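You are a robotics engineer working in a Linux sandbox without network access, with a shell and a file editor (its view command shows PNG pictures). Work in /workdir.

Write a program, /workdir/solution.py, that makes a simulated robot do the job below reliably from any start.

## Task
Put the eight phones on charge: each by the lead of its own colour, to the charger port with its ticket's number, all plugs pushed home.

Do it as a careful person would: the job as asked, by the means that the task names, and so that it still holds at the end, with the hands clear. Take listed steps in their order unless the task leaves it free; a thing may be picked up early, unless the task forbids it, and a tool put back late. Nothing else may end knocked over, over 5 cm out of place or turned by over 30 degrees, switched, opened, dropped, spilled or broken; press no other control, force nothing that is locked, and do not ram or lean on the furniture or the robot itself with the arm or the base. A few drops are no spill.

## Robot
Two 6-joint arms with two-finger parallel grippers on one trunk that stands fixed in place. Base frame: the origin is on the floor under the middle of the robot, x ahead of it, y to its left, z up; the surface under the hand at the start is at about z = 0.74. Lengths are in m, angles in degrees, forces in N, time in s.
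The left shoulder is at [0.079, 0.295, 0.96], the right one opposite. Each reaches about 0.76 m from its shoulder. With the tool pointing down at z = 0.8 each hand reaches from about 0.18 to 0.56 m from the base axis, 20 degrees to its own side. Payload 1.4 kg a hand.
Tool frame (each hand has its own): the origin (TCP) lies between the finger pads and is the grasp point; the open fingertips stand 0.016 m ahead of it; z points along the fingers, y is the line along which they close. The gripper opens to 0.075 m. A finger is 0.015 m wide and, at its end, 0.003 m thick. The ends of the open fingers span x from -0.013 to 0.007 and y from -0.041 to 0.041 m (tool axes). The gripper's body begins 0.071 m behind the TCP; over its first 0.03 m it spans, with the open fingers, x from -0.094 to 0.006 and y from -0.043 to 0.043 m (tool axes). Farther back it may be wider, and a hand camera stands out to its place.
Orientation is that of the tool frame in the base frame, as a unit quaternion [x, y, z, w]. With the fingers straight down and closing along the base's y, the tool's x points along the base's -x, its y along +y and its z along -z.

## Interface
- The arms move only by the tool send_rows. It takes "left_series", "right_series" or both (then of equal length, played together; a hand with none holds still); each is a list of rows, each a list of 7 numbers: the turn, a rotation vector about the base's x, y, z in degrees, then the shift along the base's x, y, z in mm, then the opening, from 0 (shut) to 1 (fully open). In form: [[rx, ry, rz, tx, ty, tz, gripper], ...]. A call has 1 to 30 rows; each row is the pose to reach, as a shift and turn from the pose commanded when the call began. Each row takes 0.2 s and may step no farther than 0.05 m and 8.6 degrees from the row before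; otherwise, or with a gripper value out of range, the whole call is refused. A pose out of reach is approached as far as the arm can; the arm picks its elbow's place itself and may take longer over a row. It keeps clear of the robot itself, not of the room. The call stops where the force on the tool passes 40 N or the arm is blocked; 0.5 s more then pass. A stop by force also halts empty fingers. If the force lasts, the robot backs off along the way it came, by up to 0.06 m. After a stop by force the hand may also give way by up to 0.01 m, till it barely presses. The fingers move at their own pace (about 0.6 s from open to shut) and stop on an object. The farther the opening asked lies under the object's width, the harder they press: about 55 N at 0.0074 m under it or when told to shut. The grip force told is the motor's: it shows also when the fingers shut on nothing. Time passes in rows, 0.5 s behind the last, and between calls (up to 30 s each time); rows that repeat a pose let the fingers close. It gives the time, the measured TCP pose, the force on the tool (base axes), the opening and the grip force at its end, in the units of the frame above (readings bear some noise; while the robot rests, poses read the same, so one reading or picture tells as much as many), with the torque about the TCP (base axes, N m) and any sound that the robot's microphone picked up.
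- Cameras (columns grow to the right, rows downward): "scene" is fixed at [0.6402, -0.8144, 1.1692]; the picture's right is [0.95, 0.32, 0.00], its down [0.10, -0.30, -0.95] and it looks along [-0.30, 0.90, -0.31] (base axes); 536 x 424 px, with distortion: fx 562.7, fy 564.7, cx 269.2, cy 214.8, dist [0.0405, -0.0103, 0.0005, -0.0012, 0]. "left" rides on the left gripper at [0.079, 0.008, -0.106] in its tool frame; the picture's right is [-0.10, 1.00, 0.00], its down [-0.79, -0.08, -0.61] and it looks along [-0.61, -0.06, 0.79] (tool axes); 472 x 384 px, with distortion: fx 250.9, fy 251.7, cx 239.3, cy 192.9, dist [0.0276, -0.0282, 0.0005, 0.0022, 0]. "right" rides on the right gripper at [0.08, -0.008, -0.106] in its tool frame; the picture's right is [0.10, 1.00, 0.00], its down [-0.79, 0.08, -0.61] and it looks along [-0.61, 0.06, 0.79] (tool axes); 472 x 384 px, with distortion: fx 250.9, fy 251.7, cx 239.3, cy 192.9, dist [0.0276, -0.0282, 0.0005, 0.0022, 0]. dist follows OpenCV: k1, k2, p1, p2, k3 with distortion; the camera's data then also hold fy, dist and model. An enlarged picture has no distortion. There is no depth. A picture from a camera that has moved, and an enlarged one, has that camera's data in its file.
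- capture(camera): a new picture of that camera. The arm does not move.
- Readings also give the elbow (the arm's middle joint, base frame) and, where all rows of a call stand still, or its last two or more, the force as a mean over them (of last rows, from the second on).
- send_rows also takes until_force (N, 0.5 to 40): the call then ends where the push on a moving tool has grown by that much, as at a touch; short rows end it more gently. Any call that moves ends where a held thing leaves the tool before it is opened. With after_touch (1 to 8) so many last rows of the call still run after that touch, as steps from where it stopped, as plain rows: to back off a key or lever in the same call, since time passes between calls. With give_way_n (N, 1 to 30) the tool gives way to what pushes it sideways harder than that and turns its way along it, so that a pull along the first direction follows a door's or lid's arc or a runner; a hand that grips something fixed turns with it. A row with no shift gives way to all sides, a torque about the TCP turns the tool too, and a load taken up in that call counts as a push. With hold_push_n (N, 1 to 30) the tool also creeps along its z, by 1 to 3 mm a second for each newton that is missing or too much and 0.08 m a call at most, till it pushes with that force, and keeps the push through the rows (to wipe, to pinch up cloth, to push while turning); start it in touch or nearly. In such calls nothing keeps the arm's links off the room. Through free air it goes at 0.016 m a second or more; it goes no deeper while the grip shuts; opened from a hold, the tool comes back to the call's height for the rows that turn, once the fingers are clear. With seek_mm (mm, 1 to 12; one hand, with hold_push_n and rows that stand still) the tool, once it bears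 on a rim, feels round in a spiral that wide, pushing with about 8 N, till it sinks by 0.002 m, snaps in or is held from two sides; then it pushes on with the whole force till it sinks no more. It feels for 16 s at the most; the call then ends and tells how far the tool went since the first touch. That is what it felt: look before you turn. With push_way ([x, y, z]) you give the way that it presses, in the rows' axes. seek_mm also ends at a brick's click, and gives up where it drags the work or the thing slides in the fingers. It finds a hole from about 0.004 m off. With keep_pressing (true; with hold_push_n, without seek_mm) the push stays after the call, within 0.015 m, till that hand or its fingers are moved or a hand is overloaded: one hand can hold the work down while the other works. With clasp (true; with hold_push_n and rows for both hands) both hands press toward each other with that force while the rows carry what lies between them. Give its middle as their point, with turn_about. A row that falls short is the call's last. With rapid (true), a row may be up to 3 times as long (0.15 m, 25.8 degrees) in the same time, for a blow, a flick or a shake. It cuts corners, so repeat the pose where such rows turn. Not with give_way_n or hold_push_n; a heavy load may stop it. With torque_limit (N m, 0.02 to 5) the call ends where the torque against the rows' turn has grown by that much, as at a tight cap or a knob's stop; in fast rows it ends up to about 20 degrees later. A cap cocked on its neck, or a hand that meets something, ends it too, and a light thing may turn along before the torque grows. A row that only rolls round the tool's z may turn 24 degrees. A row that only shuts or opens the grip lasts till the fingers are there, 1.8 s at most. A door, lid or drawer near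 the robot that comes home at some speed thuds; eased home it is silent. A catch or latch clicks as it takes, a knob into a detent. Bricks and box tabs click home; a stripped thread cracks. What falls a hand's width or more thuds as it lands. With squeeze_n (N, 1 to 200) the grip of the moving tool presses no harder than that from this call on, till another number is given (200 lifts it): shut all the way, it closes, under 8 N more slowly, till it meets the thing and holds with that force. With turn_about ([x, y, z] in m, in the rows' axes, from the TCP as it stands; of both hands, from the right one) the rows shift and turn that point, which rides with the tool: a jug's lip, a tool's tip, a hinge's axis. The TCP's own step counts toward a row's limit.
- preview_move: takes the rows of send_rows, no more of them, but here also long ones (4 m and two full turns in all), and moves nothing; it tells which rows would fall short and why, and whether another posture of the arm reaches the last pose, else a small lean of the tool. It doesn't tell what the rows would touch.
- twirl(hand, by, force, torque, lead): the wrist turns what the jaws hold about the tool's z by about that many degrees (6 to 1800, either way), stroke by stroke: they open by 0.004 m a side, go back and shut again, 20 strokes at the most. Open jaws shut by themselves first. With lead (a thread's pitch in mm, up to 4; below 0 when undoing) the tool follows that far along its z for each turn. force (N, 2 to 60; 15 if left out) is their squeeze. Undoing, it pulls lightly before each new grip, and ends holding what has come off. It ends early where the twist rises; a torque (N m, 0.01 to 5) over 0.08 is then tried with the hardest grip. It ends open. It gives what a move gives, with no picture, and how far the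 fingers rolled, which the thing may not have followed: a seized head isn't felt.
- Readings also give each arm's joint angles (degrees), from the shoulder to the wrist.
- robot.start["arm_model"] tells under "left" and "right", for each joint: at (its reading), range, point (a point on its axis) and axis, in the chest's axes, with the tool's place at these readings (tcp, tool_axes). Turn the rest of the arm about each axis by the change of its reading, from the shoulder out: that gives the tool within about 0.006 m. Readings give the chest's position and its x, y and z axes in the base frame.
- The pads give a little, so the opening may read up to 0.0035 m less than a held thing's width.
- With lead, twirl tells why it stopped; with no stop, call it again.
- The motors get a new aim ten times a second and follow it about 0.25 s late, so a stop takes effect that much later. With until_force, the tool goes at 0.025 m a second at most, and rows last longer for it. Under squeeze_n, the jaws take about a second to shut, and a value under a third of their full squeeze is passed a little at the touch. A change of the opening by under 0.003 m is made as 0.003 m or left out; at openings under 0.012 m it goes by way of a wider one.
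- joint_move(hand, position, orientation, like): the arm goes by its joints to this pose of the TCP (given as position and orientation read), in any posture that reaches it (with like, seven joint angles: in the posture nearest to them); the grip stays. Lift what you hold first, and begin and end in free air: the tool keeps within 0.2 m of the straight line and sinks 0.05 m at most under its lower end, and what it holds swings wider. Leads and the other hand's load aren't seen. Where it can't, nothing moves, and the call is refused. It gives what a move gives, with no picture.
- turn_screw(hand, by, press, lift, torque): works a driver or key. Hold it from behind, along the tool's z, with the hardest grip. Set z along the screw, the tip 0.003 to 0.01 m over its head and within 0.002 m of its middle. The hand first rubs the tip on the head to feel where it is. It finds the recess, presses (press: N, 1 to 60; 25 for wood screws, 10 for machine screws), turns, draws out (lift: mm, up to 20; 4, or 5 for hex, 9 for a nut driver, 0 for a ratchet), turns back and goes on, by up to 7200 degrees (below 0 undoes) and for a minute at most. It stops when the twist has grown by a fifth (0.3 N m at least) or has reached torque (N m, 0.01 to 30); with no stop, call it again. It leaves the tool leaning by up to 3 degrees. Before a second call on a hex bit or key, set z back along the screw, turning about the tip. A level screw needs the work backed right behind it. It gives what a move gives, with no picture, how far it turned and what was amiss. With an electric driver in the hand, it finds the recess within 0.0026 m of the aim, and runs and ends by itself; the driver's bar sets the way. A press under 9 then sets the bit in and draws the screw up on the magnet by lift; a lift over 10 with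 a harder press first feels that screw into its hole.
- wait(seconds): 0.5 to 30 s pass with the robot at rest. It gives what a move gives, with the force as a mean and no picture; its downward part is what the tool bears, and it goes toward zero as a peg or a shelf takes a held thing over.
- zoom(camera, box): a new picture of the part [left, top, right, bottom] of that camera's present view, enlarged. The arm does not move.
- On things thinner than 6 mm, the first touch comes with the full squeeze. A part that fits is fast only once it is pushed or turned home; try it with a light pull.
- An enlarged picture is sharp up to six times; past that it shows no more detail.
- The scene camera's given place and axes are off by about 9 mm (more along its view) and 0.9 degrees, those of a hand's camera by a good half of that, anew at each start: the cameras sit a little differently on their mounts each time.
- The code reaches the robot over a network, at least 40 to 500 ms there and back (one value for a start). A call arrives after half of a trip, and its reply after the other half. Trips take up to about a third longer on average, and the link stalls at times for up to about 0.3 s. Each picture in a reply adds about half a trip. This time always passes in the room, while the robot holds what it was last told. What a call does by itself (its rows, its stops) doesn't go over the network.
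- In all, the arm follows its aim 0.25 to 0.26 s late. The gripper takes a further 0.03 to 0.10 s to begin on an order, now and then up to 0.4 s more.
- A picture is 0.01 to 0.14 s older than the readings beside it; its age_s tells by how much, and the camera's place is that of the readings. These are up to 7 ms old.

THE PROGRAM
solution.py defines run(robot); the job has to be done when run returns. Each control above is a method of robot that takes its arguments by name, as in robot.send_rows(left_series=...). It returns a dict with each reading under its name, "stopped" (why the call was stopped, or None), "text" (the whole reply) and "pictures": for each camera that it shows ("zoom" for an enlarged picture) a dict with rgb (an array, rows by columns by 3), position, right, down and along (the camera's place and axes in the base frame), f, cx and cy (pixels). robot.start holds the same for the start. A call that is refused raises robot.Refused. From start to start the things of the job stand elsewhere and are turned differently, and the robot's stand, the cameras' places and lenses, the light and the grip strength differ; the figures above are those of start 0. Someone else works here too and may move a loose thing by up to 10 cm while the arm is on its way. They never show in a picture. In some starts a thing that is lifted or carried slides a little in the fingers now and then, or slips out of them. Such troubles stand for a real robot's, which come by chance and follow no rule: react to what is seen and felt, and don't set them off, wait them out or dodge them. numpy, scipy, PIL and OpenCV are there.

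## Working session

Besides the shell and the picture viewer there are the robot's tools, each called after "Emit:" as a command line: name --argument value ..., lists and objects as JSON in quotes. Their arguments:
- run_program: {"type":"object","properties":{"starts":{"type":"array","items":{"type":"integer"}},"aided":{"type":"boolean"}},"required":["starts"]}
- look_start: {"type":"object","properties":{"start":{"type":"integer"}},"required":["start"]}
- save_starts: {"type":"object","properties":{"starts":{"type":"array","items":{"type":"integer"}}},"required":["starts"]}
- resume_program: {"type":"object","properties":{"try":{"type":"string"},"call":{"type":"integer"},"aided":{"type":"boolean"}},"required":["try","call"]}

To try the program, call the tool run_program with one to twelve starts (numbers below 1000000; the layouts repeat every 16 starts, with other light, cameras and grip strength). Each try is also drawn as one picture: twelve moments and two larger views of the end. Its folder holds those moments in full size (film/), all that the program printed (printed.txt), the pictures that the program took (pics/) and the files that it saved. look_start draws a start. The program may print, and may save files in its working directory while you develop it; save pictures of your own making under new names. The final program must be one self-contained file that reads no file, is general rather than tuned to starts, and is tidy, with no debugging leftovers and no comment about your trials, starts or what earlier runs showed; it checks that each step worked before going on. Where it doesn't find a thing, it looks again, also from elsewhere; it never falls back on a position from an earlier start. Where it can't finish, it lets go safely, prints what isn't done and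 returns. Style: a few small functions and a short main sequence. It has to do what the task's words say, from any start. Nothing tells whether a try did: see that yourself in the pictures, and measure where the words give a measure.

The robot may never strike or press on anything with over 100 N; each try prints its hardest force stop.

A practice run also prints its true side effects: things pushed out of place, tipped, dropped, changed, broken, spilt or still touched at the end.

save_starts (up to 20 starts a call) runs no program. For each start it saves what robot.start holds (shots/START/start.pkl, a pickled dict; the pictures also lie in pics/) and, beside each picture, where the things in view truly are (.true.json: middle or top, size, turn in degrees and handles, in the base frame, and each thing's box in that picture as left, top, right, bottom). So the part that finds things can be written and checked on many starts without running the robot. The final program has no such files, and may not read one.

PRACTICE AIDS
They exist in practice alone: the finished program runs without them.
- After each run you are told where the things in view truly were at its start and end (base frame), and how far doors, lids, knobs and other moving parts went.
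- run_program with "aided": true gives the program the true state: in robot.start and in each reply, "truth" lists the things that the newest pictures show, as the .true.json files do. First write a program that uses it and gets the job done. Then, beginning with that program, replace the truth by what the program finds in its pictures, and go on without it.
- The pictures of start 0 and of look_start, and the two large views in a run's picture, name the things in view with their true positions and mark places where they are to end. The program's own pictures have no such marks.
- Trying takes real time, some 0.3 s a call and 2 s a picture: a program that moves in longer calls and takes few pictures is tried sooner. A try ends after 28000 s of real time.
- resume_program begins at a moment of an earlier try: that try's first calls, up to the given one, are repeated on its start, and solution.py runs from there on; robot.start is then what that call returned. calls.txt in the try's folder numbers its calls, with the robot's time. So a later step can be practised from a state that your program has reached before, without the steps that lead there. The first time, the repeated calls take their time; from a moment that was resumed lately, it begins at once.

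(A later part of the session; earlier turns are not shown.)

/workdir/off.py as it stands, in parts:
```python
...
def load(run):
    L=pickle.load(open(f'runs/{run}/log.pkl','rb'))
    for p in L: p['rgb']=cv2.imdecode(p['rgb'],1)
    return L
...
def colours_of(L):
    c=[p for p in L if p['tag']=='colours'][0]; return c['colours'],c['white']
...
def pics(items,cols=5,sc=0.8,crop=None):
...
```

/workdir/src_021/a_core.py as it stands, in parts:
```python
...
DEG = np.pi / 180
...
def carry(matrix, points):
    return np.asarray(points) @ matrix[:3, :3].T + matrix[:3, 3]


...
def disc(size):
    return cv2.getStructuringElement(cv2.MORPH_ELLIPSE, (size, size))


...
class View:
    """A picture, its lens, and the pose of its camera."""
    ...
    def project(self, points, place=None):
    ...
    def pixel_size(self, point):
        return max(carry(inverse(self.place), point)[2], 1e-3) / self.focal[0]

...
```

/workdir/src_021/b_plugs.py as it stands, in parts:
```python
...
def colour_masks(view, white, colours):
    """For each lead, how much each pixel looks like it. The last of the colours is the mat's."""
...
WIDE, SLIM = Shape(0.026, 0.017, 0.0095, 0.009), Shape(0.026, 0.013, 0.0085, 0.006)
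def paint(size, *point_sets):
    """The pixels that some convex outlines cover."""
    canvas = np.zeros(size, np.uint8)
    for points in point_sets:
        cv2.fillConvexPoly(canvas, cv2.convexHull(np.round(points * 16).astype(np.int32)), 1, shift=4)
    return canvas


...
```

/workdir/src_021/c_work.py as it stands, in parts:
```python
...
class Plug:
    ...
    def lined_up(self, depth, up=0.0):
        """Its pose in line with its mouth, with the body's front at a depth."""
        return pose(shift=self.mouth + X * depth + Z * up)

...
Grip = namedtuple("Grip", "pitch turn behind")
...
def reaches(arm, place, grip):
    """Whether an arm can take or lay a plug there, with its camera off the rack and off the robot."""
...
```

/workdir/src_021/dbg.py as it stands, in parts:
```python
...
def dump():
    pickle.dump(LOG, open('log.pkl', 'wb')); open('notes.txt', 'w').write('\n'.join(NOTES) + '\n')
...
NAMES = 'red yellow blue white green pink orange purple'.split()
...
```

```bash
cd /workdir; python3 summ.py 021_start73 021_start71 021_start58 021_start64 021_start72 021_start67 021_start70
```

```text
## 021_start73
 bluW pinW (whiW) purW [139] oraW S.89 H1.0 L1.0 w15.7 h1.0 [155]short h.99 P20!
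[169] oraS:0.9 S.87 H.96 <crossed 3.8 20.5 13 3.7 True> L.99 w11.8 h.9 h.92 P20!
 purS:0.9 [232] greW>redW:1.1 S.9 G10/0/0.018 H1.0 L1.0 w16.0 PUT(-97,220,0,r0)
[248] redW:0.6 S.9 G10/0/0.018 H1.0 <crossed 52.1 24.9 32 64.2 False> L1.0 w16.0 PUT(-164,271,60,r0) R.89~8 dn[2.7,2.9,0.8] w15.7 h.86 PUT(-151,259,46,r0) <it sits badly in the fingers>
[271] redW:0.9 S.89 C.97 G10/0/0.018 H1.0 L1.0 w16.0 PUT(-164,211,60,r0) R.95 w15.7 h.92 h.99 P22!
[310] redS:0.8 S.86 G10/0/0.018 H.95 L1.0~3 w12.2 PUT(-164,191,60,r0) R.51~15 <[331] ['stopped in row 3 : the force on the tool passed its limit at 50 N (the r> <stopped in row 3 : the force on the tool passed its limit at 50 N (the readings >
[331] redS:1.1 S.84 C.98 G20/0/0.018 H.92 L.91 w12.2 PUT(-87,191,6,r0) R.63~48^9 w1.3 h.37 <it sits badly in the fingers>
[354] redS:1.4 S.8 C1.0 H1.0 <crossed 54.5 19.0 6 52.5 False> L.99 w11.8 h.87 h.87 P20!
[385] greS>yelW:1.6 S.89 G10/0/0.018 H1.0 L.96 w12.2 PUT(-49,74,-30,r0)
 (yelW:0.6) whiW:1.6 pinS:0.8 yelW:0.6 yelS:0.7 greW greS:0.8 whiS:0.9 [615] bluS:0.9 S.8 C.84 H.86 <crossed 30.9 19.3 8 29.6 True> L.72 w11.8 h.87 h.84 P22!
INSPECT 0.3 -0.2 0.5 0.3 0.5 -0.6 0.5 0.4 0.4 0.5 -0.7 0.4 0.3 0.2 -0.8 0.3
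## 021_start71
[44] bluS>bluW S.89 G10/0/0.018 H1.0 L1.0 w12.0 PUT(-101,241,-45,r0)
 bluW [87] redS>redW S.85 G10/0/0.018 H1.0 L1.0 w12.0 PUT(-57,137,-15,r0)
 redW pinW [163] whiW S.84 H.99 L.71^6 dn[0.3,0.1,2.7] w0.0 w16.0 PUT(-69,-126,-30,r0) R.62~6 w15.8 h.92 h.86 P20!
[205] purS>purW S.88 G10/0/0.018 H1.0 L1.0 w12.0 PUT(-47,-253,-15,r0)
 (purW) [220] oraW S.89 <BACK purW False> H1.0 L1.0 w16.0 h.89 h.99 P20!
 oraW [283] redS:0.8 S.88 H1.0 <crossed 54.0 17.0 9 52.2 True> L.99 w11.8 h.92 h.85 P22!
 oraS:0.9 yelW:2.1 (greW) yelS:0.7 [414] greW S.73 C.99~15 H1.0 L.96 <[437] ['stopped in row 4 : the force on the tool passed its limit at 42 N (the r> <stopped in row 4 : the force on the tool passed its limit at 42 N (the readings >
[437] greW:0.4 S.73 C1.0~15 H1.0 L.95 dn[-0.3,0.7,3.0] w15.6 h.91 h.95 P26[1.2,-0.3,3.3] h.99 P26[3.0,0.1,4.5] h1.0 P22!
[514] greS:0.8 S.86 G20/0/0.018 H1.0 H1.0 L.99 w11.8 h.87 <[535] ['stopped in row 7 : the held thing left the tool> <stopped in row 7 : the held thing left the tool>
 (whiS:1.0) [535] pinS:0.8 S.83 G30/0/0.042 H.95 L.99 w4.2 PUT(-49,-76,-29,r0)
 (whiS:1.0) pinS:1.0 [592] whiS:0.8 S.81 H.86 <crossed 16.3 11.0 7 13.5 True> L.75 w11.8 h.76 h.84 P20!
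[626] purS:0.9 S.86 G30/0/0.042 H.91 L.83 w4.4 PUT(-87,-283,-14,r0)
[642] bluS:1.0 <[644] ['heard: pop']> S.77 C.84
INSPECT -0.4 0.1 0.5 0.4 0.1 0.5 0.3 0.4 0.4 0.5 0.5 <oraW MISSING 0.24 d-0.5 y-0.5> 0.4
 (oraW) [671] bluS:1.0 S.78 C.84 H.7 <crossed 25.1 22.6 17 25.1 True> L.94 w11.8 h.9 h.91 P20!
 greS:1.2 [738] oraW:1.6 S.88 H.76~6^8 L.68 w15.8 h.86 h1.0 P17!
[768] purS:1.2 S.92 C.97 H.83 <crossed 53.7 44.6 7 55.5 True> L.84 w11.8 h.89 h.91 P22!
INSPECT -0.4 0.1 0.4 0.3 0.3 0.2 0.5 0.3 0.5 0.4 0.4 0.4 0.4 0.6 0.7 0.5
## 021_start58
 bluW (redW) pinW whiW purW oraW pinS:0.8 oraS:0.9 [259] purS:0.9 S.79 C.82 H.8 <crossed 16.3 19.8 95 32.8 True> L1.0 w11.9 h1.0 h.97 P20!
[293] greW>yelW:1.1 S.91 G10/0/0.018 H1.0 L1.0 w16.0 PUT(-97,140,0,r0)
 yelW:0.6 redW:1.6 yelS:0.8 greW greS:0.8 whiS:0.9 [493] redS:0.9 S.79 C.86 H.85 <crossed 41.5 23.9 54 47.6 True> L.71~3 w11.9 h.85 h.95 P20!
 bluS:0.9 INSPECT 0.3 0.3 0.5 0.2 0.3 0.3 0.5 0.6 0.2 0.3 0.3 0.2 0.5 0.5 0.3 0.4
## 021_start64
 bluW pinW whiW purW oraW pinS:0.8 oraS:0.9 [255] purS:0.9 S.76 C.84 H.8 <crossed 28.7 22.6 11 28.9 True> L1.0 dn[-3.3,1.2,-0.9] w11.9 h.96 h.98 P20!
 redW:1.6 (greW>yelW:2.1) redS:0.8 [353] greW>yelW:2.1 S.88 G10/0/0.018 H1.0 L1.0 w15.8 PUT(-97,149,-6,r0)
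[368] greS>yelW:1.6 S.88 G10/0/0.018 H.94 L1.0 w11.9 PUT(-77,77,-15,r0)
 yelW:0.6 yelS:0.8 greW greS:0.8 whiS:0.9 [538] bluS:0.9 S.91 H.89 L.82 w11.9 h.84 <[554] ['heard: pop']> h.73 P20!
INSPECT 0.4 0.7 0.5 -0.0 0.0 <yelW MISSING 0.26 d-0.9 y3.2> 0.4 0.4 0.3 0.4 0.2 0.3 0.3 0.4 0.4 0.2
[595] yelW S.71 C1.0~5^8 G15/180/0.008 H.87^3 G0/180/0.008 H.76^3 L.89 dn[-1.6,-0.2,3.5] w17.5 PUT(-51,79,45,r0)
[616] yelW:0.4 S.83 C.77 G10/-18/0.018 H1.0^7 G10/0/0.018 H1.0 L1.0 w8.6 PUT(-60,93,90,r1)
[637] yelW:0.7 S.75 C.87 G10/0/0.018 H.92^2 L.93 w8.6 PUT(-60,103,90,r1)
[653] yelW:1.0 S.75 C.86 G10/0/0.018 H.89 L.94 w8.6 PUT(-60,103,90,r1)
[669] yelW:1.3 S.77 C.9 G10/0/0.018 H.91^3 L.93 w8.6 PUT(-60,103,90,r1)
[685] yelW:1.6 S.75 C.9 G10/0/0.018 H.89^3 L.91 w8.6 PUT(-60,103,90,r1)
[701] yelW:1.9 S.76 C.89 G10/0/0.018 H.93^3 L.92 w8.6 PUT(-60,103,90,r1)
[717] yelW:2.2 S.76 C.85 G0/0/0.018 H.89^2 L.94 w8.6 PUT(-60,103,90,r1)
[733] yelW:2.5 S.76 C.86 G10/0/0.018 H.88 L.93 w8.6 PUT(-60,103,90,r1)
[749] yelW:2.8 S.74 C.87^4 G10/0/0.018 H.93^2 L.95 w8.6 PUT(-60,103,90,r1)
[765] yelW:3.1 S.75 C.9 G10/0/0.018 H.88^3 L.85 w8.6 PUT(-60,103,90,r1)
[782] yelW:3.4 S.75 C.92 G10/0/0.018 H.92^3 L.92 w8.6 PUT(-60,103,90,r1)
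[798] yelW:3.7 S.79 C.97 H.96^3 L.9 w8.6 PUT(-61,113,94,r0)
[814] yelW:4.0 S.77 C.88 G20/0/0.018 H.9^4 L.83~4 w8.6 PUT(-60,113,90,r1)
[831] yelW:4.3 S.76 C.87 G20/0/0.018 H.94^2 L.93 w8.6 PUT(-60,113,90,r1)
[847] yelW:4.6 S.77 C.87 G20/0/0.018 H.94^2 L.89 w8.6 PUT(-60,113,90,r1)
INSPECT 0.4 0.7 0.5 0.2 0.1 -1.6 0.2 0.4 0.5 0.3 0.5 0.3 0.3 0.4 0.2
## 021_start72
[44] bluS>bluW S.88 G10/0/0.018 H1.0 L1.0 w11.8 PUT(-47,240,0,r0)
 bluW redW (pinW) whiW [152] purW S.91 H.99 L1.0 w15.6 h.96 [168]short h.98 P20!
 oraW redS:0.8 oraS:0.9 pinW:1.6 [305] greW>yelW:2.1 S.89 G10/0/0.018 H1.0 L1.0 w16.0 PUT(-97,173,15,r0)
[320] greS>yelW:1.6 S.89 G10/0/0.018 H1.0 L1.0 w11.8 PUT(-97,130,0,r0)
 yelW:1.1 yelS:0.7 greW (whiS:0.9) pinS:0.7 whiS:0.8 greS:0.8 purS:0.9 [555] bluS:0.9 S.82 H.73 <crossed 46.9 24.5 17 47.3 True> L.83 w11.8 h.92 h.92 P20!
INSPECT 0.3 -0.7 0.5 0.4 0.3 0.3 0.3 0.3 0.5 0.5 0.6 0.5 -1.0 0.6 0.1 0.4
## 021_start67
 bluW (whiW) (purW) [90] pinW S.88 <BACK whiW False> H1.0 L1.0 w15.7 h.86 h.89 P20!
 (purW) pinW purW oraW [224] pinS:0.8 S.67 C.64^3 G10/0/0.018 H.92~6^-3 H1.0 L1.0 w11.8 h.84 h.85 P20!
 (oraS:0.9) [261] purS:0.8 S.77 C.77 H.92^-3 L1.0 w11.7 h1.0 h.92 P20!
 oraS:0.9 [326] greW>yelW:2.1 S.79 C.77~5 G10/0/0.018 H.99 L.99 w15.8 PUT(-97,147,-15,r0)
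[343] redW:1.6 S.88 H.87 <crossed 45.5 15.0 6 43.0 False> L1.0 w15.8 h.88 h.94 P22!
 redS:0.8 yelW:1.1 yelS:0.7 greW [498] greS:0.8 S.89 G20/0/0.018 H1.0 L.93 w11.8 PUT(-54,111,60,r0) R.61 dn[-2.8,0.5,0.2] w11.8 h1.0 h.98 P20!
 whiS:0.9 [568] bluS:0.9 S.88 H1.0 L.9~2 w11.8 h.84 h.75 PUT(-71,211,-44,r0) <it sits badly in the fingers>
 bluS:1.2 INSPECT 0.1 0.6 0.5 0.3 0.5 0.5 0.6 0.5 0.3 0.4 0.4 0.3 0.5 0.6 0.4 0.6
## 021_start70
[44] bluS>bluW S.89 G10/0/0.018 H1.0 L1.0 w11.8 PUT(-49,234,-30,r0)
 bluW pinW whiW [149] purW S.88 H1.0 <crossed 0.0 17.5 2 0.0 True> L1.0 w15.8 h.93 h.93 P22!
 yelW:0.6 pinS:0.7 (redW:1.6) [243] greW S.69 C.98~6^-4 <BACK redW False> H1.0 L1.0 w15.8 h.91 h.93 P20!
 yelS:0.8 greW greS:0.8 [369] redS:0.9 S.71 C.81 H.59 <crossed 51.5 25.4 34 53.6 True> L.88 dn[-3.3,0.5,-2.0] w11.8 h.89 h.87 P22!
[404] bluS:0.9 S.79 C.91 H.86 <crossed 42.4 20.2 33 44.9 True> L.84 w11.8 h.9 h.89 P20!
 oraW:1.6 (oraS:1.0) purS:0.9 whiS:0.8 oraS:0.9 INSPECT 0.4 0.5 0.4 0.4 0.2 0.4 0.5 0.5 0.3 0.2 0.5 0.1 0.4 0.5 0.7 0.5
```

```bash
cd /workdir; python3 summ.py 021_start65 | cut -c1-230 | head -48; python3 - <<'EOF'
from off import *
r='021_start64'
pics([(r,[p['n'] for p in load(r) if 538<=p['n']<=645 and (p.get('box') or p['tag'] in('hover','far')) and p['tag']!='inspect'][:15])],cols=5,sc=0.8)
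EOF
```

```text
## 021_start65
 bluW pinW whiW purW oraW [193] pinS:0.7 S.57 C.38~5 S.45 C.51 S.39 C.53~14 S.87 H1.0 L1.0 w11.9 h.86 h.86 P20!
 oraS:0.9 redW:1.6 redS:0.8 yelW:1.6 [353] greW S.72 C.99~16
 yelS:0.7 [388] greW S.74 C.67 G20/0/0.018 H.67~11 H.8 <crossed 47.8 30.4 45 54.5 True> L.69 w5.6 PUT(-51,181,-45,r0) <[412] ['heard: pop']>
INSPECT -0.2 -0.2 -0.3 -0.8 <yelW MISSING 0.21 d-1.6 y1.1> 0.5 0.5 0.3 0.8 1.1 0.5
[434] greW>yelW:2.6 S.7 C.83~6 H.96 <crossed 29.0 13.5 592 52.1 True> L.94 w2.3
 greW:2.2 [483] greS:0.8 S.86 H.84^4 <crossed 29.1 31.6 19 30.1 True> L.76 w0.0 dn[-1.2,0.3,2.6] w0.0
 (whiS:0.9) [503] purS:0.9 S.86 <BACK whiS False> H1.0 L1.0 w11.9 h.84 h.84 P22!
[539] purS:0.9 S.81 H.98 <crossed 16.0 28.6 237 35.9 True> L1.0 w11.9 h.95 h.97 P20!
[573] greS:1.1 S.87 C.81 G10/0/0.018 H.65 H.85 <crossed 15.9 20.3 109 38.3 True> L.82 w3.6
[597] greS:1.4 S.9 C.94 H.97^5 L.88 w11.9 h.77 h.95 P20!
 yelW [660] bluS:0.9 S.71 C.64 H.61 <crossed 24.2 17.4 22 25.6 True> L.8 w1.7
[678] bluS:1.2 S.8 C.85 H.83 L.75 dn[3.2,-0.4,3.7] w11.9 h.74 <[695] ['heard: pop']> h.74 P0[-17.8,-7.7,-4.8] h.79 P0[-16.4,-7.3,-5.4] h.79 P24[-0.1,1.4,1.6] <[729] ['stopped in row 4 : the arm was blocked> PUT(-47,87,-15,r0)
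INSPECT 0.4 <redW MISSING 0.23 d-0.6 y-0.2> 0.3 0.0 0.3 0.5 0.5 0.3 0.6 0.6 0.4 0.1 0.7 0.8 0.6
[758] redW <it wasn't found>
[781] redW:0.4 <it wasn't found>
[804] redW:0.7 <it wasn't found>
[827] redW:1.0 <it wasn't found>
[850] redW:1.3 <it wasn't found>
[873] redW:1.6 <it wasn't found>
[896] redW:1.9 <it wasn't found>
[919] redW:2.2 <it wasn't found>
[942] redW:2.5 <it wasn't found>
[965] redW:2.8 <it wasn't found>
[988] redW:3.1 <it wasn't found>
[1011] redW:3.4 <it wasn't found>
[1034] redW:3.7 <it wasn't found>
[1057] redW:4.0 <it wasn't found>
[1080] redW:4.3 <it wasn't found>
[1103] redW:4.6 <it wasn't found>
 bluS:6.6 INSPECT 0.5 0.5 0.1 <blus LOOSE 0.62 d-3.9 y1.0> 0.3 0.5 0.5 0.5 0.8 0.7 0.7 0.1 0.6 0.7 0.5
[1183] bluS:0.6
INSPECT <blus LOOSE 0.61 d-3.7 y0.8>
w11.9 P26[3.1,3.1,5.7] h.86 <[1209] ['heard: pop']> P13[20.9,2.1,13.7] h.58 PUT(-47,97,-15,r0) <it sits badly in the fingers>
INSPECT 0.5 0.4 0.1 0.3 0.5 0.5 0.6 0.8 0.8 0.7 0.2 0.7 0.8 0.7
[1247] bluS:6.9 S.82 C.92^3 G0/180/0.008 H.9 L.77~3^-4 w7.6 PUT(-51,109,45,r0)
[1263] bluS:7.2 S.63 C.68 G30/180/0.008 H.73^3 L.72~3 w11.6 PUT(-57,103,75,r0)
[1280] bluS:7.5 S.79 C.71 G30/180/0.008 H.62 L.6~9 w7.3 PUT(-57,103,75,r1)
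[1296] bluS:7.8 S.83 C.75 G30/180/0.008 H.79 L.62~9 dn[-4.1,-0.2,-1.0] w7.6 PUT(-57,103,75,r1)
[1313] bluS:8.1 S.61 C.99~20^5 G30/180/0.008 H.83 L.39~9^-6 w0.0 w11.9 PUT(-70,123,90,r0)
[1332] bluS:8.4 S.63 C.82~20^2 G0/180/0.008 H.85^-2 G0/-33/0.018 H1.0 L.99~7 <out of reach>
[1350] bluS:8.7 S.6 C.82~14 G0/180/0.008 H.82 L.86~2 dn[0.3,-0.6,3.3] w11.9 PUT(-54,111,60,r0)
[1367] bluS:9.0 S.62 C.85 G0/-18/0.018 H.92 L.93~6 <out of reach>
[1380] bluS:9.3 S.63 C.87 G30/180/0.008 H.74 L.78~3 w11.9 PUT(-57,113,75,r0)
[1396] bluS:9.6 S.55 C.86~11 G30/180/0.008 H.91 L.39~7 w11.6 PUT(-57,113,75,r0)
[1412] bluS:9.9 S.63 C.88 G0/180/0.008 H.84 L.85 w11.9 PUT(-51,109,45,r0)
[1428] bluS:10.2 S.61 C.79~11 G30/180/0.008 H.77 L.34~8 w7.3 PUT(-60,143,90,r1)
[1444] bluS:10.5 S.66 C.81 G30/180/0.008 H.68 L.71 w11.6 PUT(-57,113,75,r0)
```

View /workdir/v/a.png

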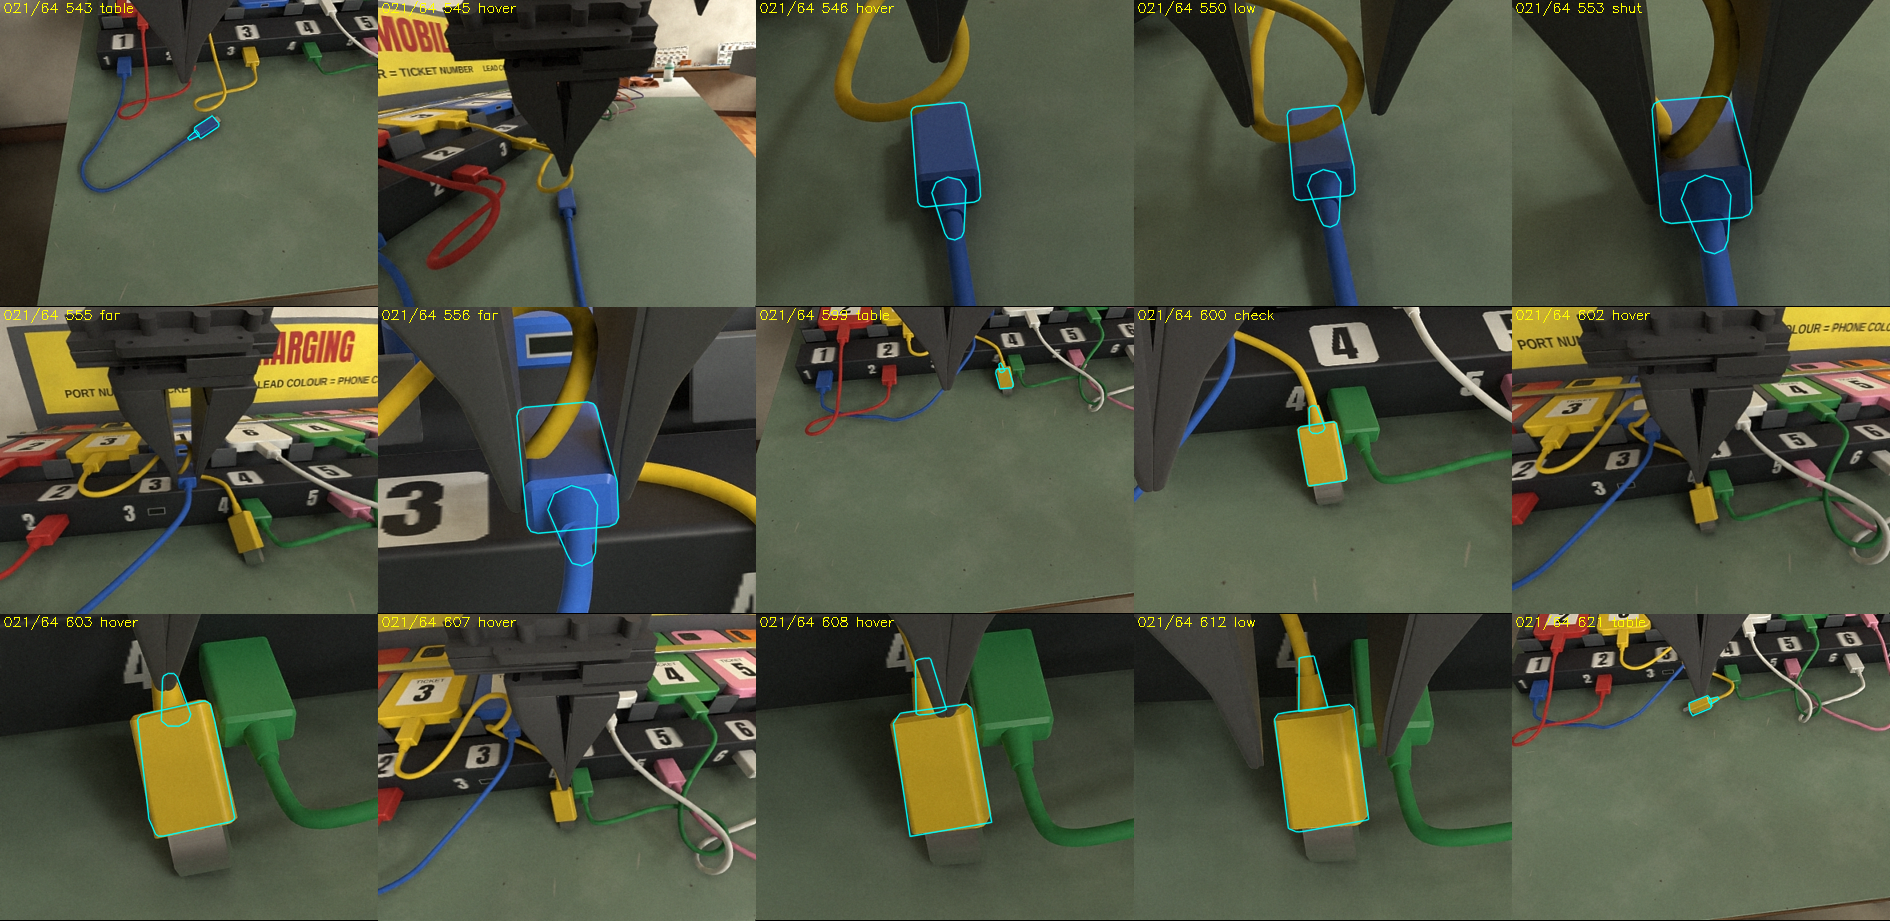

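```bash
cd /workdir; python3 - <<'EOF'
from off import *
r='021_start65'
L=load(r)
sel=[p['n'] for p in L if (388<=p['n']<=412 or 483<=p['n']<=503 or 660<=p['n']<=700) and (p.get('box') and p['tag'] in('table','hover','low','shut','far'))]
print(sel)
pics([(r,sel[:15])],cols=5,sc=0.8)
EOF
```

```text
[393, 397, 402, 407, 488, 491, 496, 665, 669, 674, 683, 687, 691, 694, 697]
```

View /workdir/v/a.png

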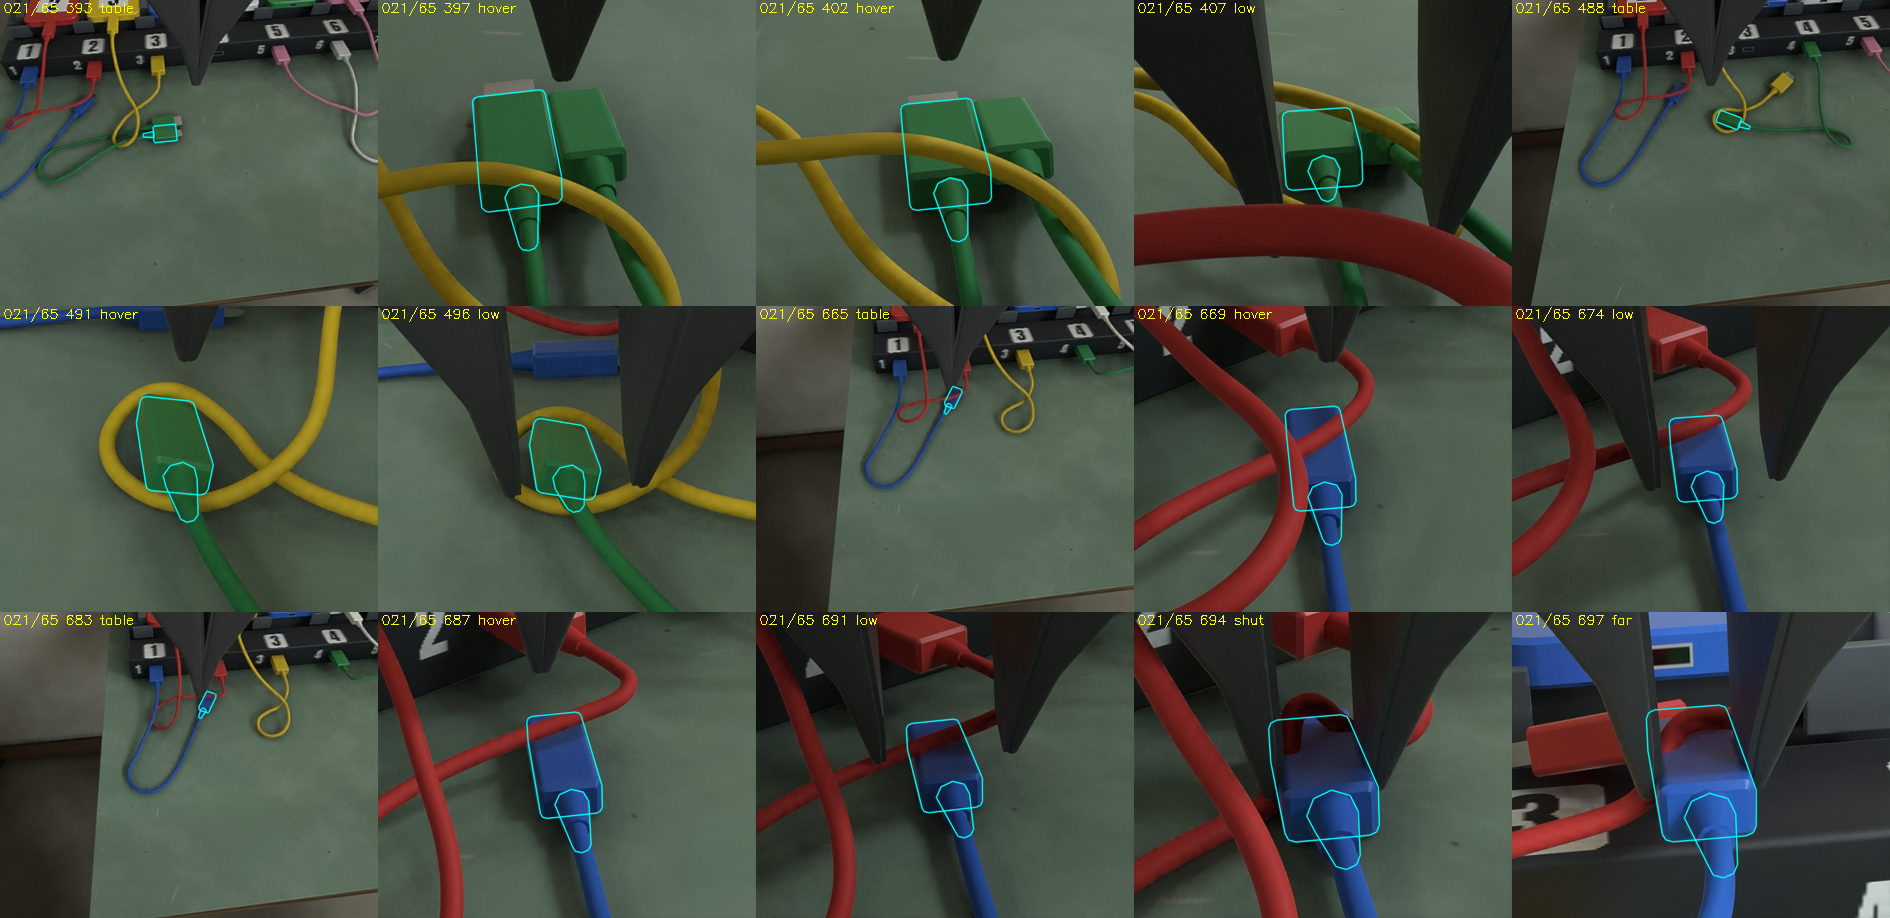

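```bash
cd /workdir; python3 - <<'EOF'
from off import *
import re
items=[]
for r in ['021_start73','021_start71','021_start58','021_start64','021_start72','021_start70','021_start65']:
    L=load(r); ns=[]; ck=None
    for l in open(f'runs/{r}/notes.txt'):
        w=l.split()
        if w and w[0]=='==': ck=int(w[2])
        if w and w[0]=='crossed' and w[-1]=='True' and float(w[-2])>10:
            c=[p['n'] for p in L if p['tag']=='table' and 'lead' in p and p['n']>ck]
            ns.append(c[0])
    items.append((r,ns))
pics(items,cols=6,sc=0.68,crop=(0,0,472,300))
EOF
```

```text
(no output)
```

View /workdir/v/a.png

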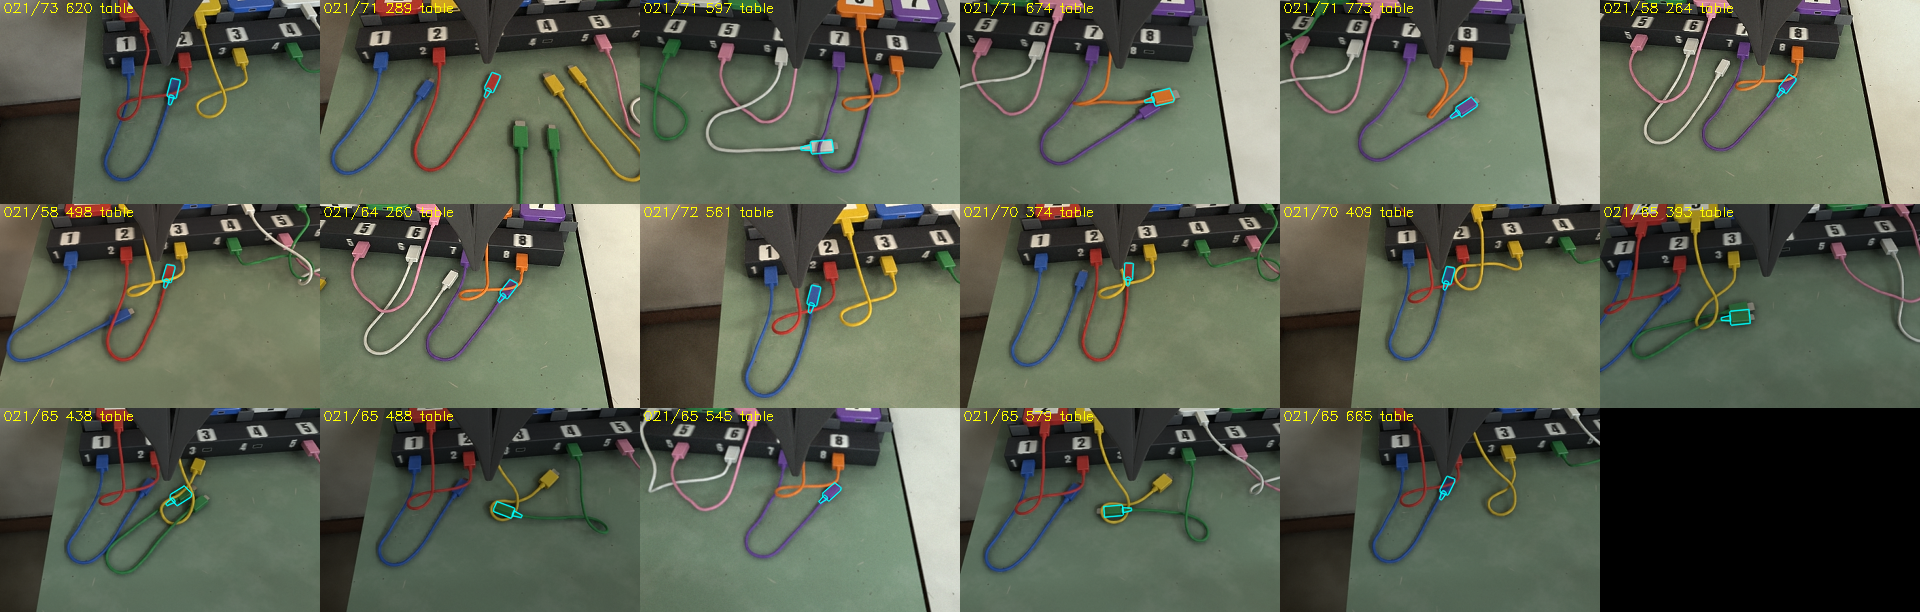

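```bash
cd /workdir; python3 - <<'EOF'
from off import *
def Z_(r,lo,hi,tags=('table','hover','low','shut','regrip')): return (r,[p['n'] for p in load(r) if lo<=p['n']<=hi and p.get('box') and p['tag'] in tags])
pics([Z_('021_start73',248,271,('table','regrip','shut')),Z_('021_start73',310,354,('table','regrip')),Z_('021_start71',414,437,('table','low')),Z_('021_start71',535,560,('table',)),Z_('021_start71',626,650,('table','low'))],cols=5,sc=0.8)
EOF
grep -n -A12 "checkpoint 310" runs/021_start73/notes.txt | cut -c1-200
```

```text
170:== checkpoint 310 next
171-PLUG red slim 0 t 435.5 False redS 0.8
172- search 0.86 [0.0, 0.0, 20.0] [-144.8, 144.9, 4.2]
173- grip left 10 0 0.018
174-  see hover 0.95 [0.3, 0.2, 18.0] [-144.4, 144.5, 4.2] moved [0.3, -0.0, -0.0]
175-  see low 1.0 [-0.3, -0.3, 18.3] [-147.4, 144.1, 4.3] moved [-3.0, -0.4, 0.0]
176-  down [0.5, -0.4, -0.2] [1.8, -1.5, 0.6] 0.8
177-  width 0.0122 50.9
178- putdown [0.0, 0.0, 60.0] [-163.5, 191.3, 4.2] 0
179-  see regrip 0.51 [-0.2, -0.1, 46.0] [-152.0, 200.8, 4.3] moved [9.0, 11.5, 0.1]
180-   [331] ['stopped in row 3 (left hand): the force on the tool passed its limit at 50 N (the readings are from after the stop); the commanded pose is now the measured one']
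181- TROUBLE stopped in row 3 (left hand): the force on the tool passed its limit at 50 N (the readings are from after the stop); the commanded pose is now the measured one
182-== checkpoint 331 next
```

View /workdir/v/a.png

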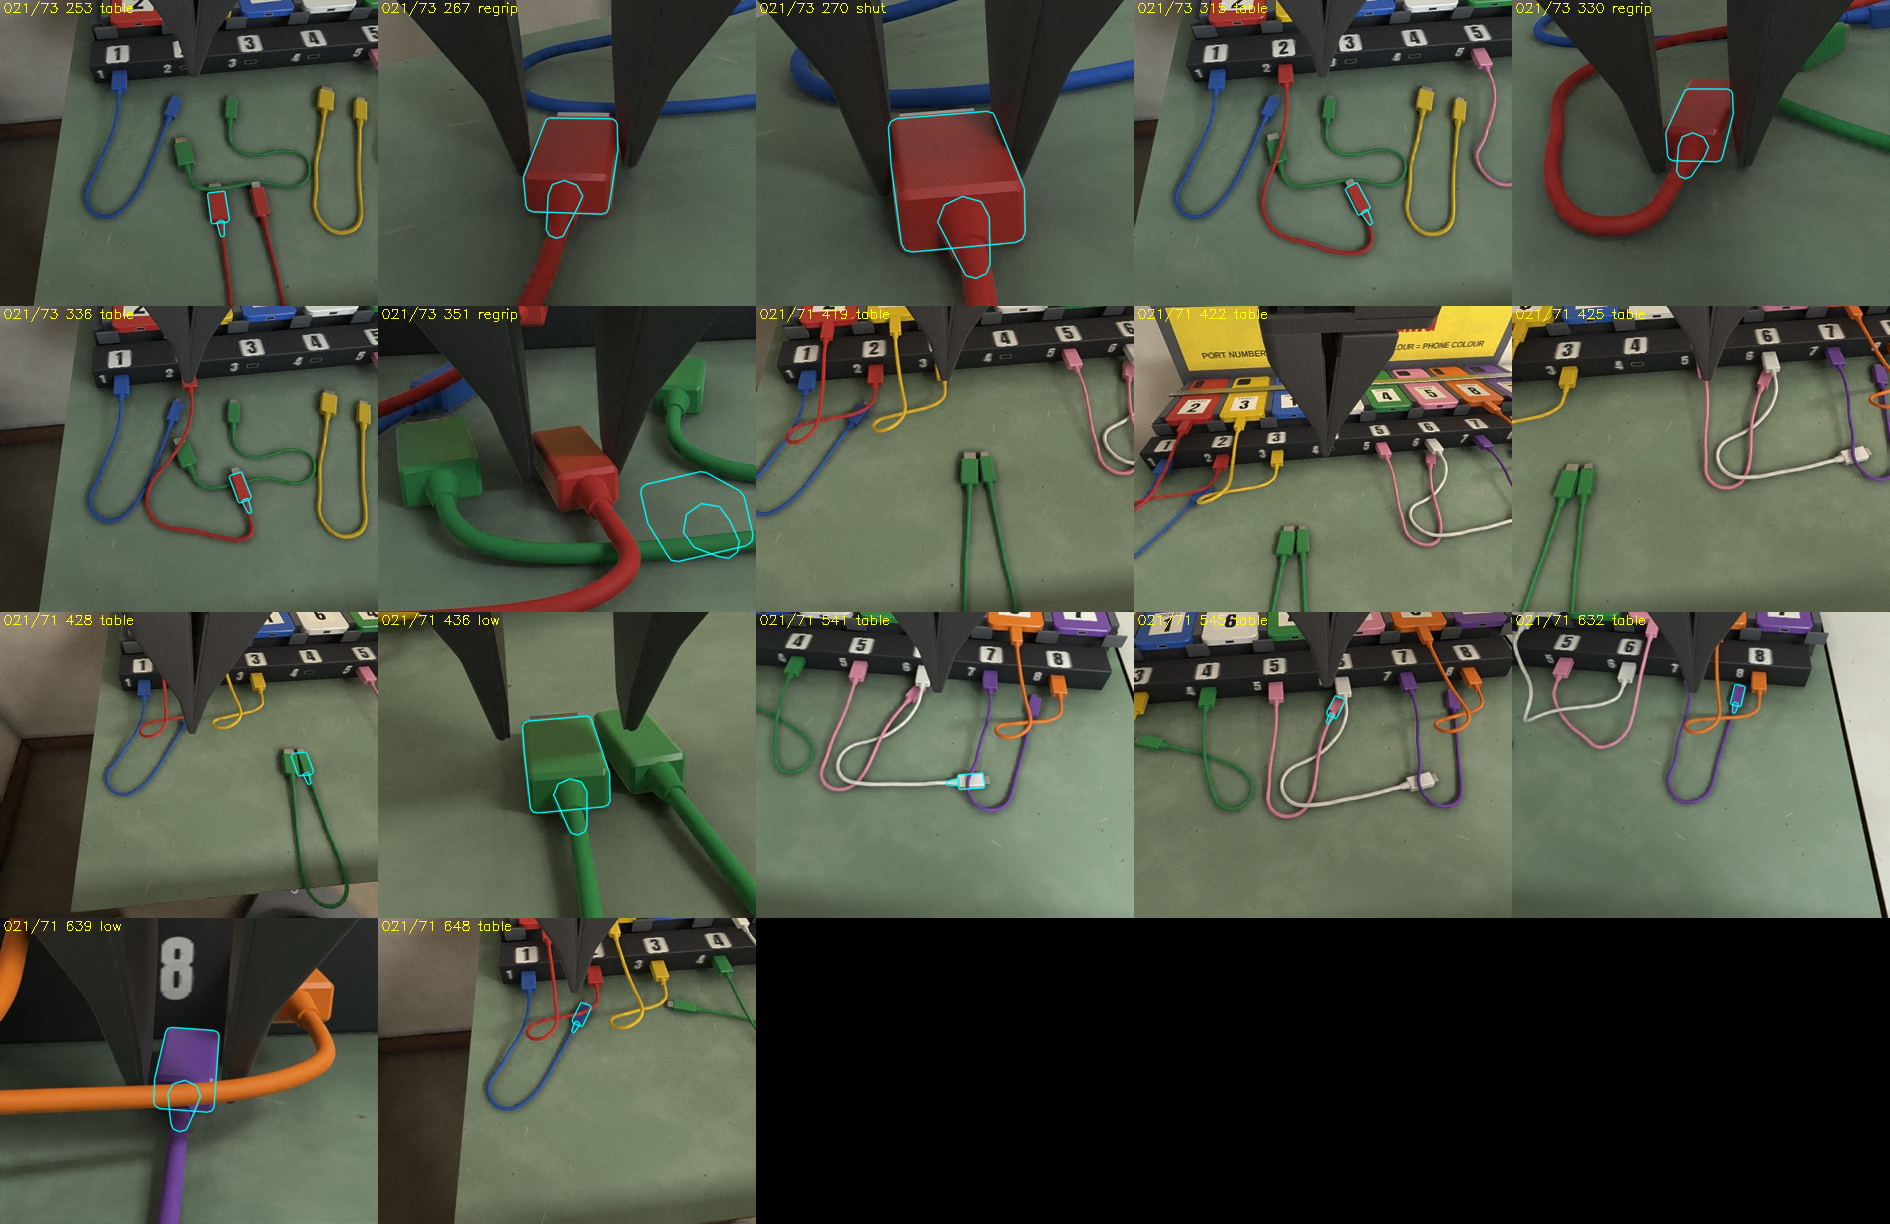

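```bash
cd /workdir; cat > t12.py <<'EOF'
from mock import *
for rx,ry in ((0.467,0.08),(0.467,0.18),(0.517,0.08),(0.517,0.13)):
    for a in arms: a.state[a.RACK][1:3]=rx,ry
    for pitch in (30,21,12):
        g=Grip(pitch*DEG,0.,0.02)
        print(rx,ry,pitch,[''.join(a.side[0] for a in arms if reaches(a,p.lined_up(0.005),g)) for p in sorted(wides,key=lambda p:-p.lane)+slims])
EOF
python3 t12.py; cat > t13.py <<'EOF'
from off import *
import glob,re
res=[]
for d in sorted(glob.glob('runs/01[89]_*')+glob.glob('runs/021_*')):
    r=d[5:]; L=load(r)
    try: C,W=colours_of(L)
    except Exception: continue
    pops=[int(x) for x in re.findall(r'\[(\d+)\][^\n]*pop',open(d+'/notes.txt').read())]
    for p in L:
        if p['tag']=='shut' and 'lead' in p:
            v=View(p,p['place']); m=colour_masks(v,W[p['side']],C); sh=WIDE if p['wide'] else SLIM
            body=cv2.erode(paint(m[0].shape,*[v.project(carry(p['plug'],q)) for q in (sh.body,sh.boot)]),disc(5))>0
            size=v.pixel_size(p['plug'][:3,3])
            a=[cv2.morphologyEx(x,cv2.MORPH_OPEN,disc(int(0.002/size)|1))[body].sum()*size**2*1e6 for x in m]; a[p['lead']]=0
            res.append((max(a),r,p['n'],NAMES[int(np.argmax(a))][:3],any(0<q-p['n']<25 for q in pops)))
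res.sort(reverse=True); print(len(res)); print([(round(float(a)),r[1:3]+r[9:],n,c,'POP' if p else '') for a,r,n,c,p in res if a>1.5 or p])
pickle.dump(res,open('/tmp/res.pkl','wb'))
EOF
python3 t13.py
```

```text
0.467 0.08 30 ['l', 'l', 'l', 'l', 'lr', 'lr', 'r', 'r', 'l', 'l', 'l', 'l', 'lr', 'lr', 'r', 'r']
0.467 0.08 21 ['l', 'l', 'l', 'l', 'lr', 'lr', 'r', 'r', 'l', 'l', 'l', 'l', 'lr', 'r', 'r', 'r']
0.467 0.08 12 ['l', 'l', 'l', 'l', 'l', 'r', 'r', 'r', 'l', 'l', 'l', 'l', '', 'r', 'r', 'r']
0.467 0.18 30 ['l', 'l', 'l', 'l', 'l', 'lr', 'lr', 'lr', 'l', 'l', 'l', 'l', 'l', 'lr', 'lr', 'r']
0.467 0.18 21 ['l', 'l', 'l', 'l', 'l', 'lr', 'lr', 'r', 'l', 'l', 'l', 'l', 'l', 'lr', 'r', 'r']
0.467 0.18 12 ['l', 'l', 'l', 'l', 'l', 'l', 'lr', 'r', 'l', 'l', 'l', 'l', 'l', 'l', 'r', 'r']
0.517 0.08 30 ['l', 'l', 'l', 'l', 'lr', 'lr', 'r', 'r', 'l', 'l', 'l', 'l', 'lr', 'r', 'r', 'r']
0.517 0.08 21 ['l', 'l', 'l', 'l', 'l', 'r', 'r', 'r', 'l', 'l', 'l', 'l', '', 'r', 'r', 'r']
0.517 0.08 12 ['l', 'l', 'l', 'l', 'l', 'r', 'r', 'r', 'l', 'l', 'l', '', '', '', 'r', 'r']
0.517 0.13 30 ['l', 'l', 'l', 'l', 'l', 'lr', 'r', 'r', 'l', 'l', 'l', 'l', 'l', 'lr', 'r', 'r']
0.517 0.13 21 ['l', 'l', 'l', 'l', 'l', 'lr', 'r', 'r', 'l', 'l', 'l', 'l', 'l', '', 'r', 'r']
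0.517 0.13 12 ['l', 'l', 'l', 'l', 'l', '', 'r', 'r', 'l', 'l', 'l', 'l', '', '', '', 'r']
269
[(208, '1949', 453, 'yel', ''), (106, '1949', 148, 'pin', ''), (105, '2167', 389, 'pin', ''), (96, '1942', 151, 'pin', ''), (94, '2173', 187, 'pin', ''), (91, '1954', 551, 'pin', ''), (88, '2171', 268, 'red', ''), (86, '2164', 148, 'pin', ''), (85, '1955', 311, 'pin', ''), (82, '1955', 634, 'ora', ''), (81, '1957', 209, 'pin', ''), (81, '1942', 243, 'pin', 'POP'), (81, '1943', 532, 'red', ''), (80, '2171', 754, 'pin', ''), (80, '1951', 248, 'pin', ''), (77, '2172', 381, 'ora', ''), (76, '2172', 167, 'pin', ''), (74, '1955', 378, 'ora', ''), (72, '1954', 394, 'yel', ''), (71, '2171', 334, 'pin', ''), (71, '1951', 517, 'gre', ''), (68, '1954', 425, 'red', ''), (68, '2164', 338, 'pin', ''), (67, '1957', 365, 'ora', ''), (67, '1943', 269, 'ora', ''), (67, '1942', 580, 'yel', ''), (66, '2158', 152, 'pin', ''), (66, '1955', 667, 'yel', ''), (65, '2170', 550, 'pin', ''), (62, '1942', 311, 'pin', ''), (62, '1948', 245, 'ora', ''), (60, '2171', 692, 'pur', ''), (58, '2165', 694, 'pur', 'POP'), (58, '1951', 153, 'pin', ''), (57, '1948', 148, 'pin', ''), (57, '2173', 59, 'pur', ''), (56, '1948', 340, 'pin', ''), (56, '2164', 553, 'yel', 'POP'), (52, '1957', 503, 'red', ''), (50, '2172', 259, 'pin', ''), (49, '2170', 454, 'red', ''), (48, '1951', 564, 'pur', ''), (47, '2173', 370, 'ora', ''), (45, '1951', 57, 'pur', ''), (44, '2172', 197, 'pin', ''), (41, '1955', 460, 'yel', 'POP'), (40, '2167', 311, 'red', ''), (40, '2171', 72, 'pur', ''), (40, '2165', 277, 'ora', ''), (38, '1954', 456, 'red', ''), (37, '2172', 350, 'ora', ''), (37, '1954', 489, 'pin', ''), (35, '2167', 75, 'pur', ''), (35, '1949', 294, 'red', ''), (34, '1943', 179, 'pin', ''), (34, '1955', 118, 'ora', ''), (34, '1955', 72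, 'pur', ''), (33, '2165', 148, 'pin', ''), (33, '2165', 246, 'pin', ''), (32, '2170', 423, 'pur', ''), (31, '1957', 59, 'pur', ''), (27, '1943', 239, 'red', ''), (24, '2158', 324, 'ora', ''), (21, '1942', 57, 'pur', ''), (21, '1955', 244, 'pin', ''), (19, '2172', 574, 'pur', ''), (18, '2158', 384, 'ora', ''), (16, '1949', 626, 'pur', ''), (16, '2167', 604, 'pur', ''), (15, '1954', 302, 'ora', ''), (15, '1957', 310, 'pin', ''), (15, '1949', 223, 'ora', ''), (15, '2170', 72, 'pur', ''), (15, '2170', 487, 'pin', ''), (15, '1951', 218, 'pin', ''), (13, '2173', 635, 'pur', ''), (13, '2167', 584, 'pur', ''), (11, '2173', 270, 'pin', ''), (10, '2172', 103, 'ora', ''), (10, '2167', 179, 'pin', ''), (10, '2164', 57, 'pur', ''), (10, '1957', 535, 'pin', ''), (9, '1943', 88, 'ora', ''), (9, '1954', 72, 'pur', ''), (8, '2158', 513, 'pin', ''), (7, '2158', 57, 'pur', ''), (7, '1955', 281, 'pin', ''), (6, '1951', 343, 'ora', ''), (6, '2158', 354, 'blu', ''), (6, '1948', 307, 'ora', ''), (5, '2173', 418, 'pin', ''), (5, '2173', 538, 'yel', ''), (5, '2171', 117, 'ora', ''), (5, '2173', 354, 'pin', ''), (5, '1942', 610, 'pur', ''), (4, '2172', 137, 'pin', ''), (4, '2164', 240, 'red', ''), (4, '2173', 294, 'pin', ''), (4, '1942', 456, 'ora', ''), (4, '2158', 543, 'pur', ''), (4, '2165', 1141, 'pur', ''), (4, '1942', 212, 'red', ''), (3, '2165', 613, 'yel', ''), (2, '1955', 345, 'ora', ''), (2, '1943', 57, 'pur', ''), (2, '2164', 274, 'pin', '')]
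```

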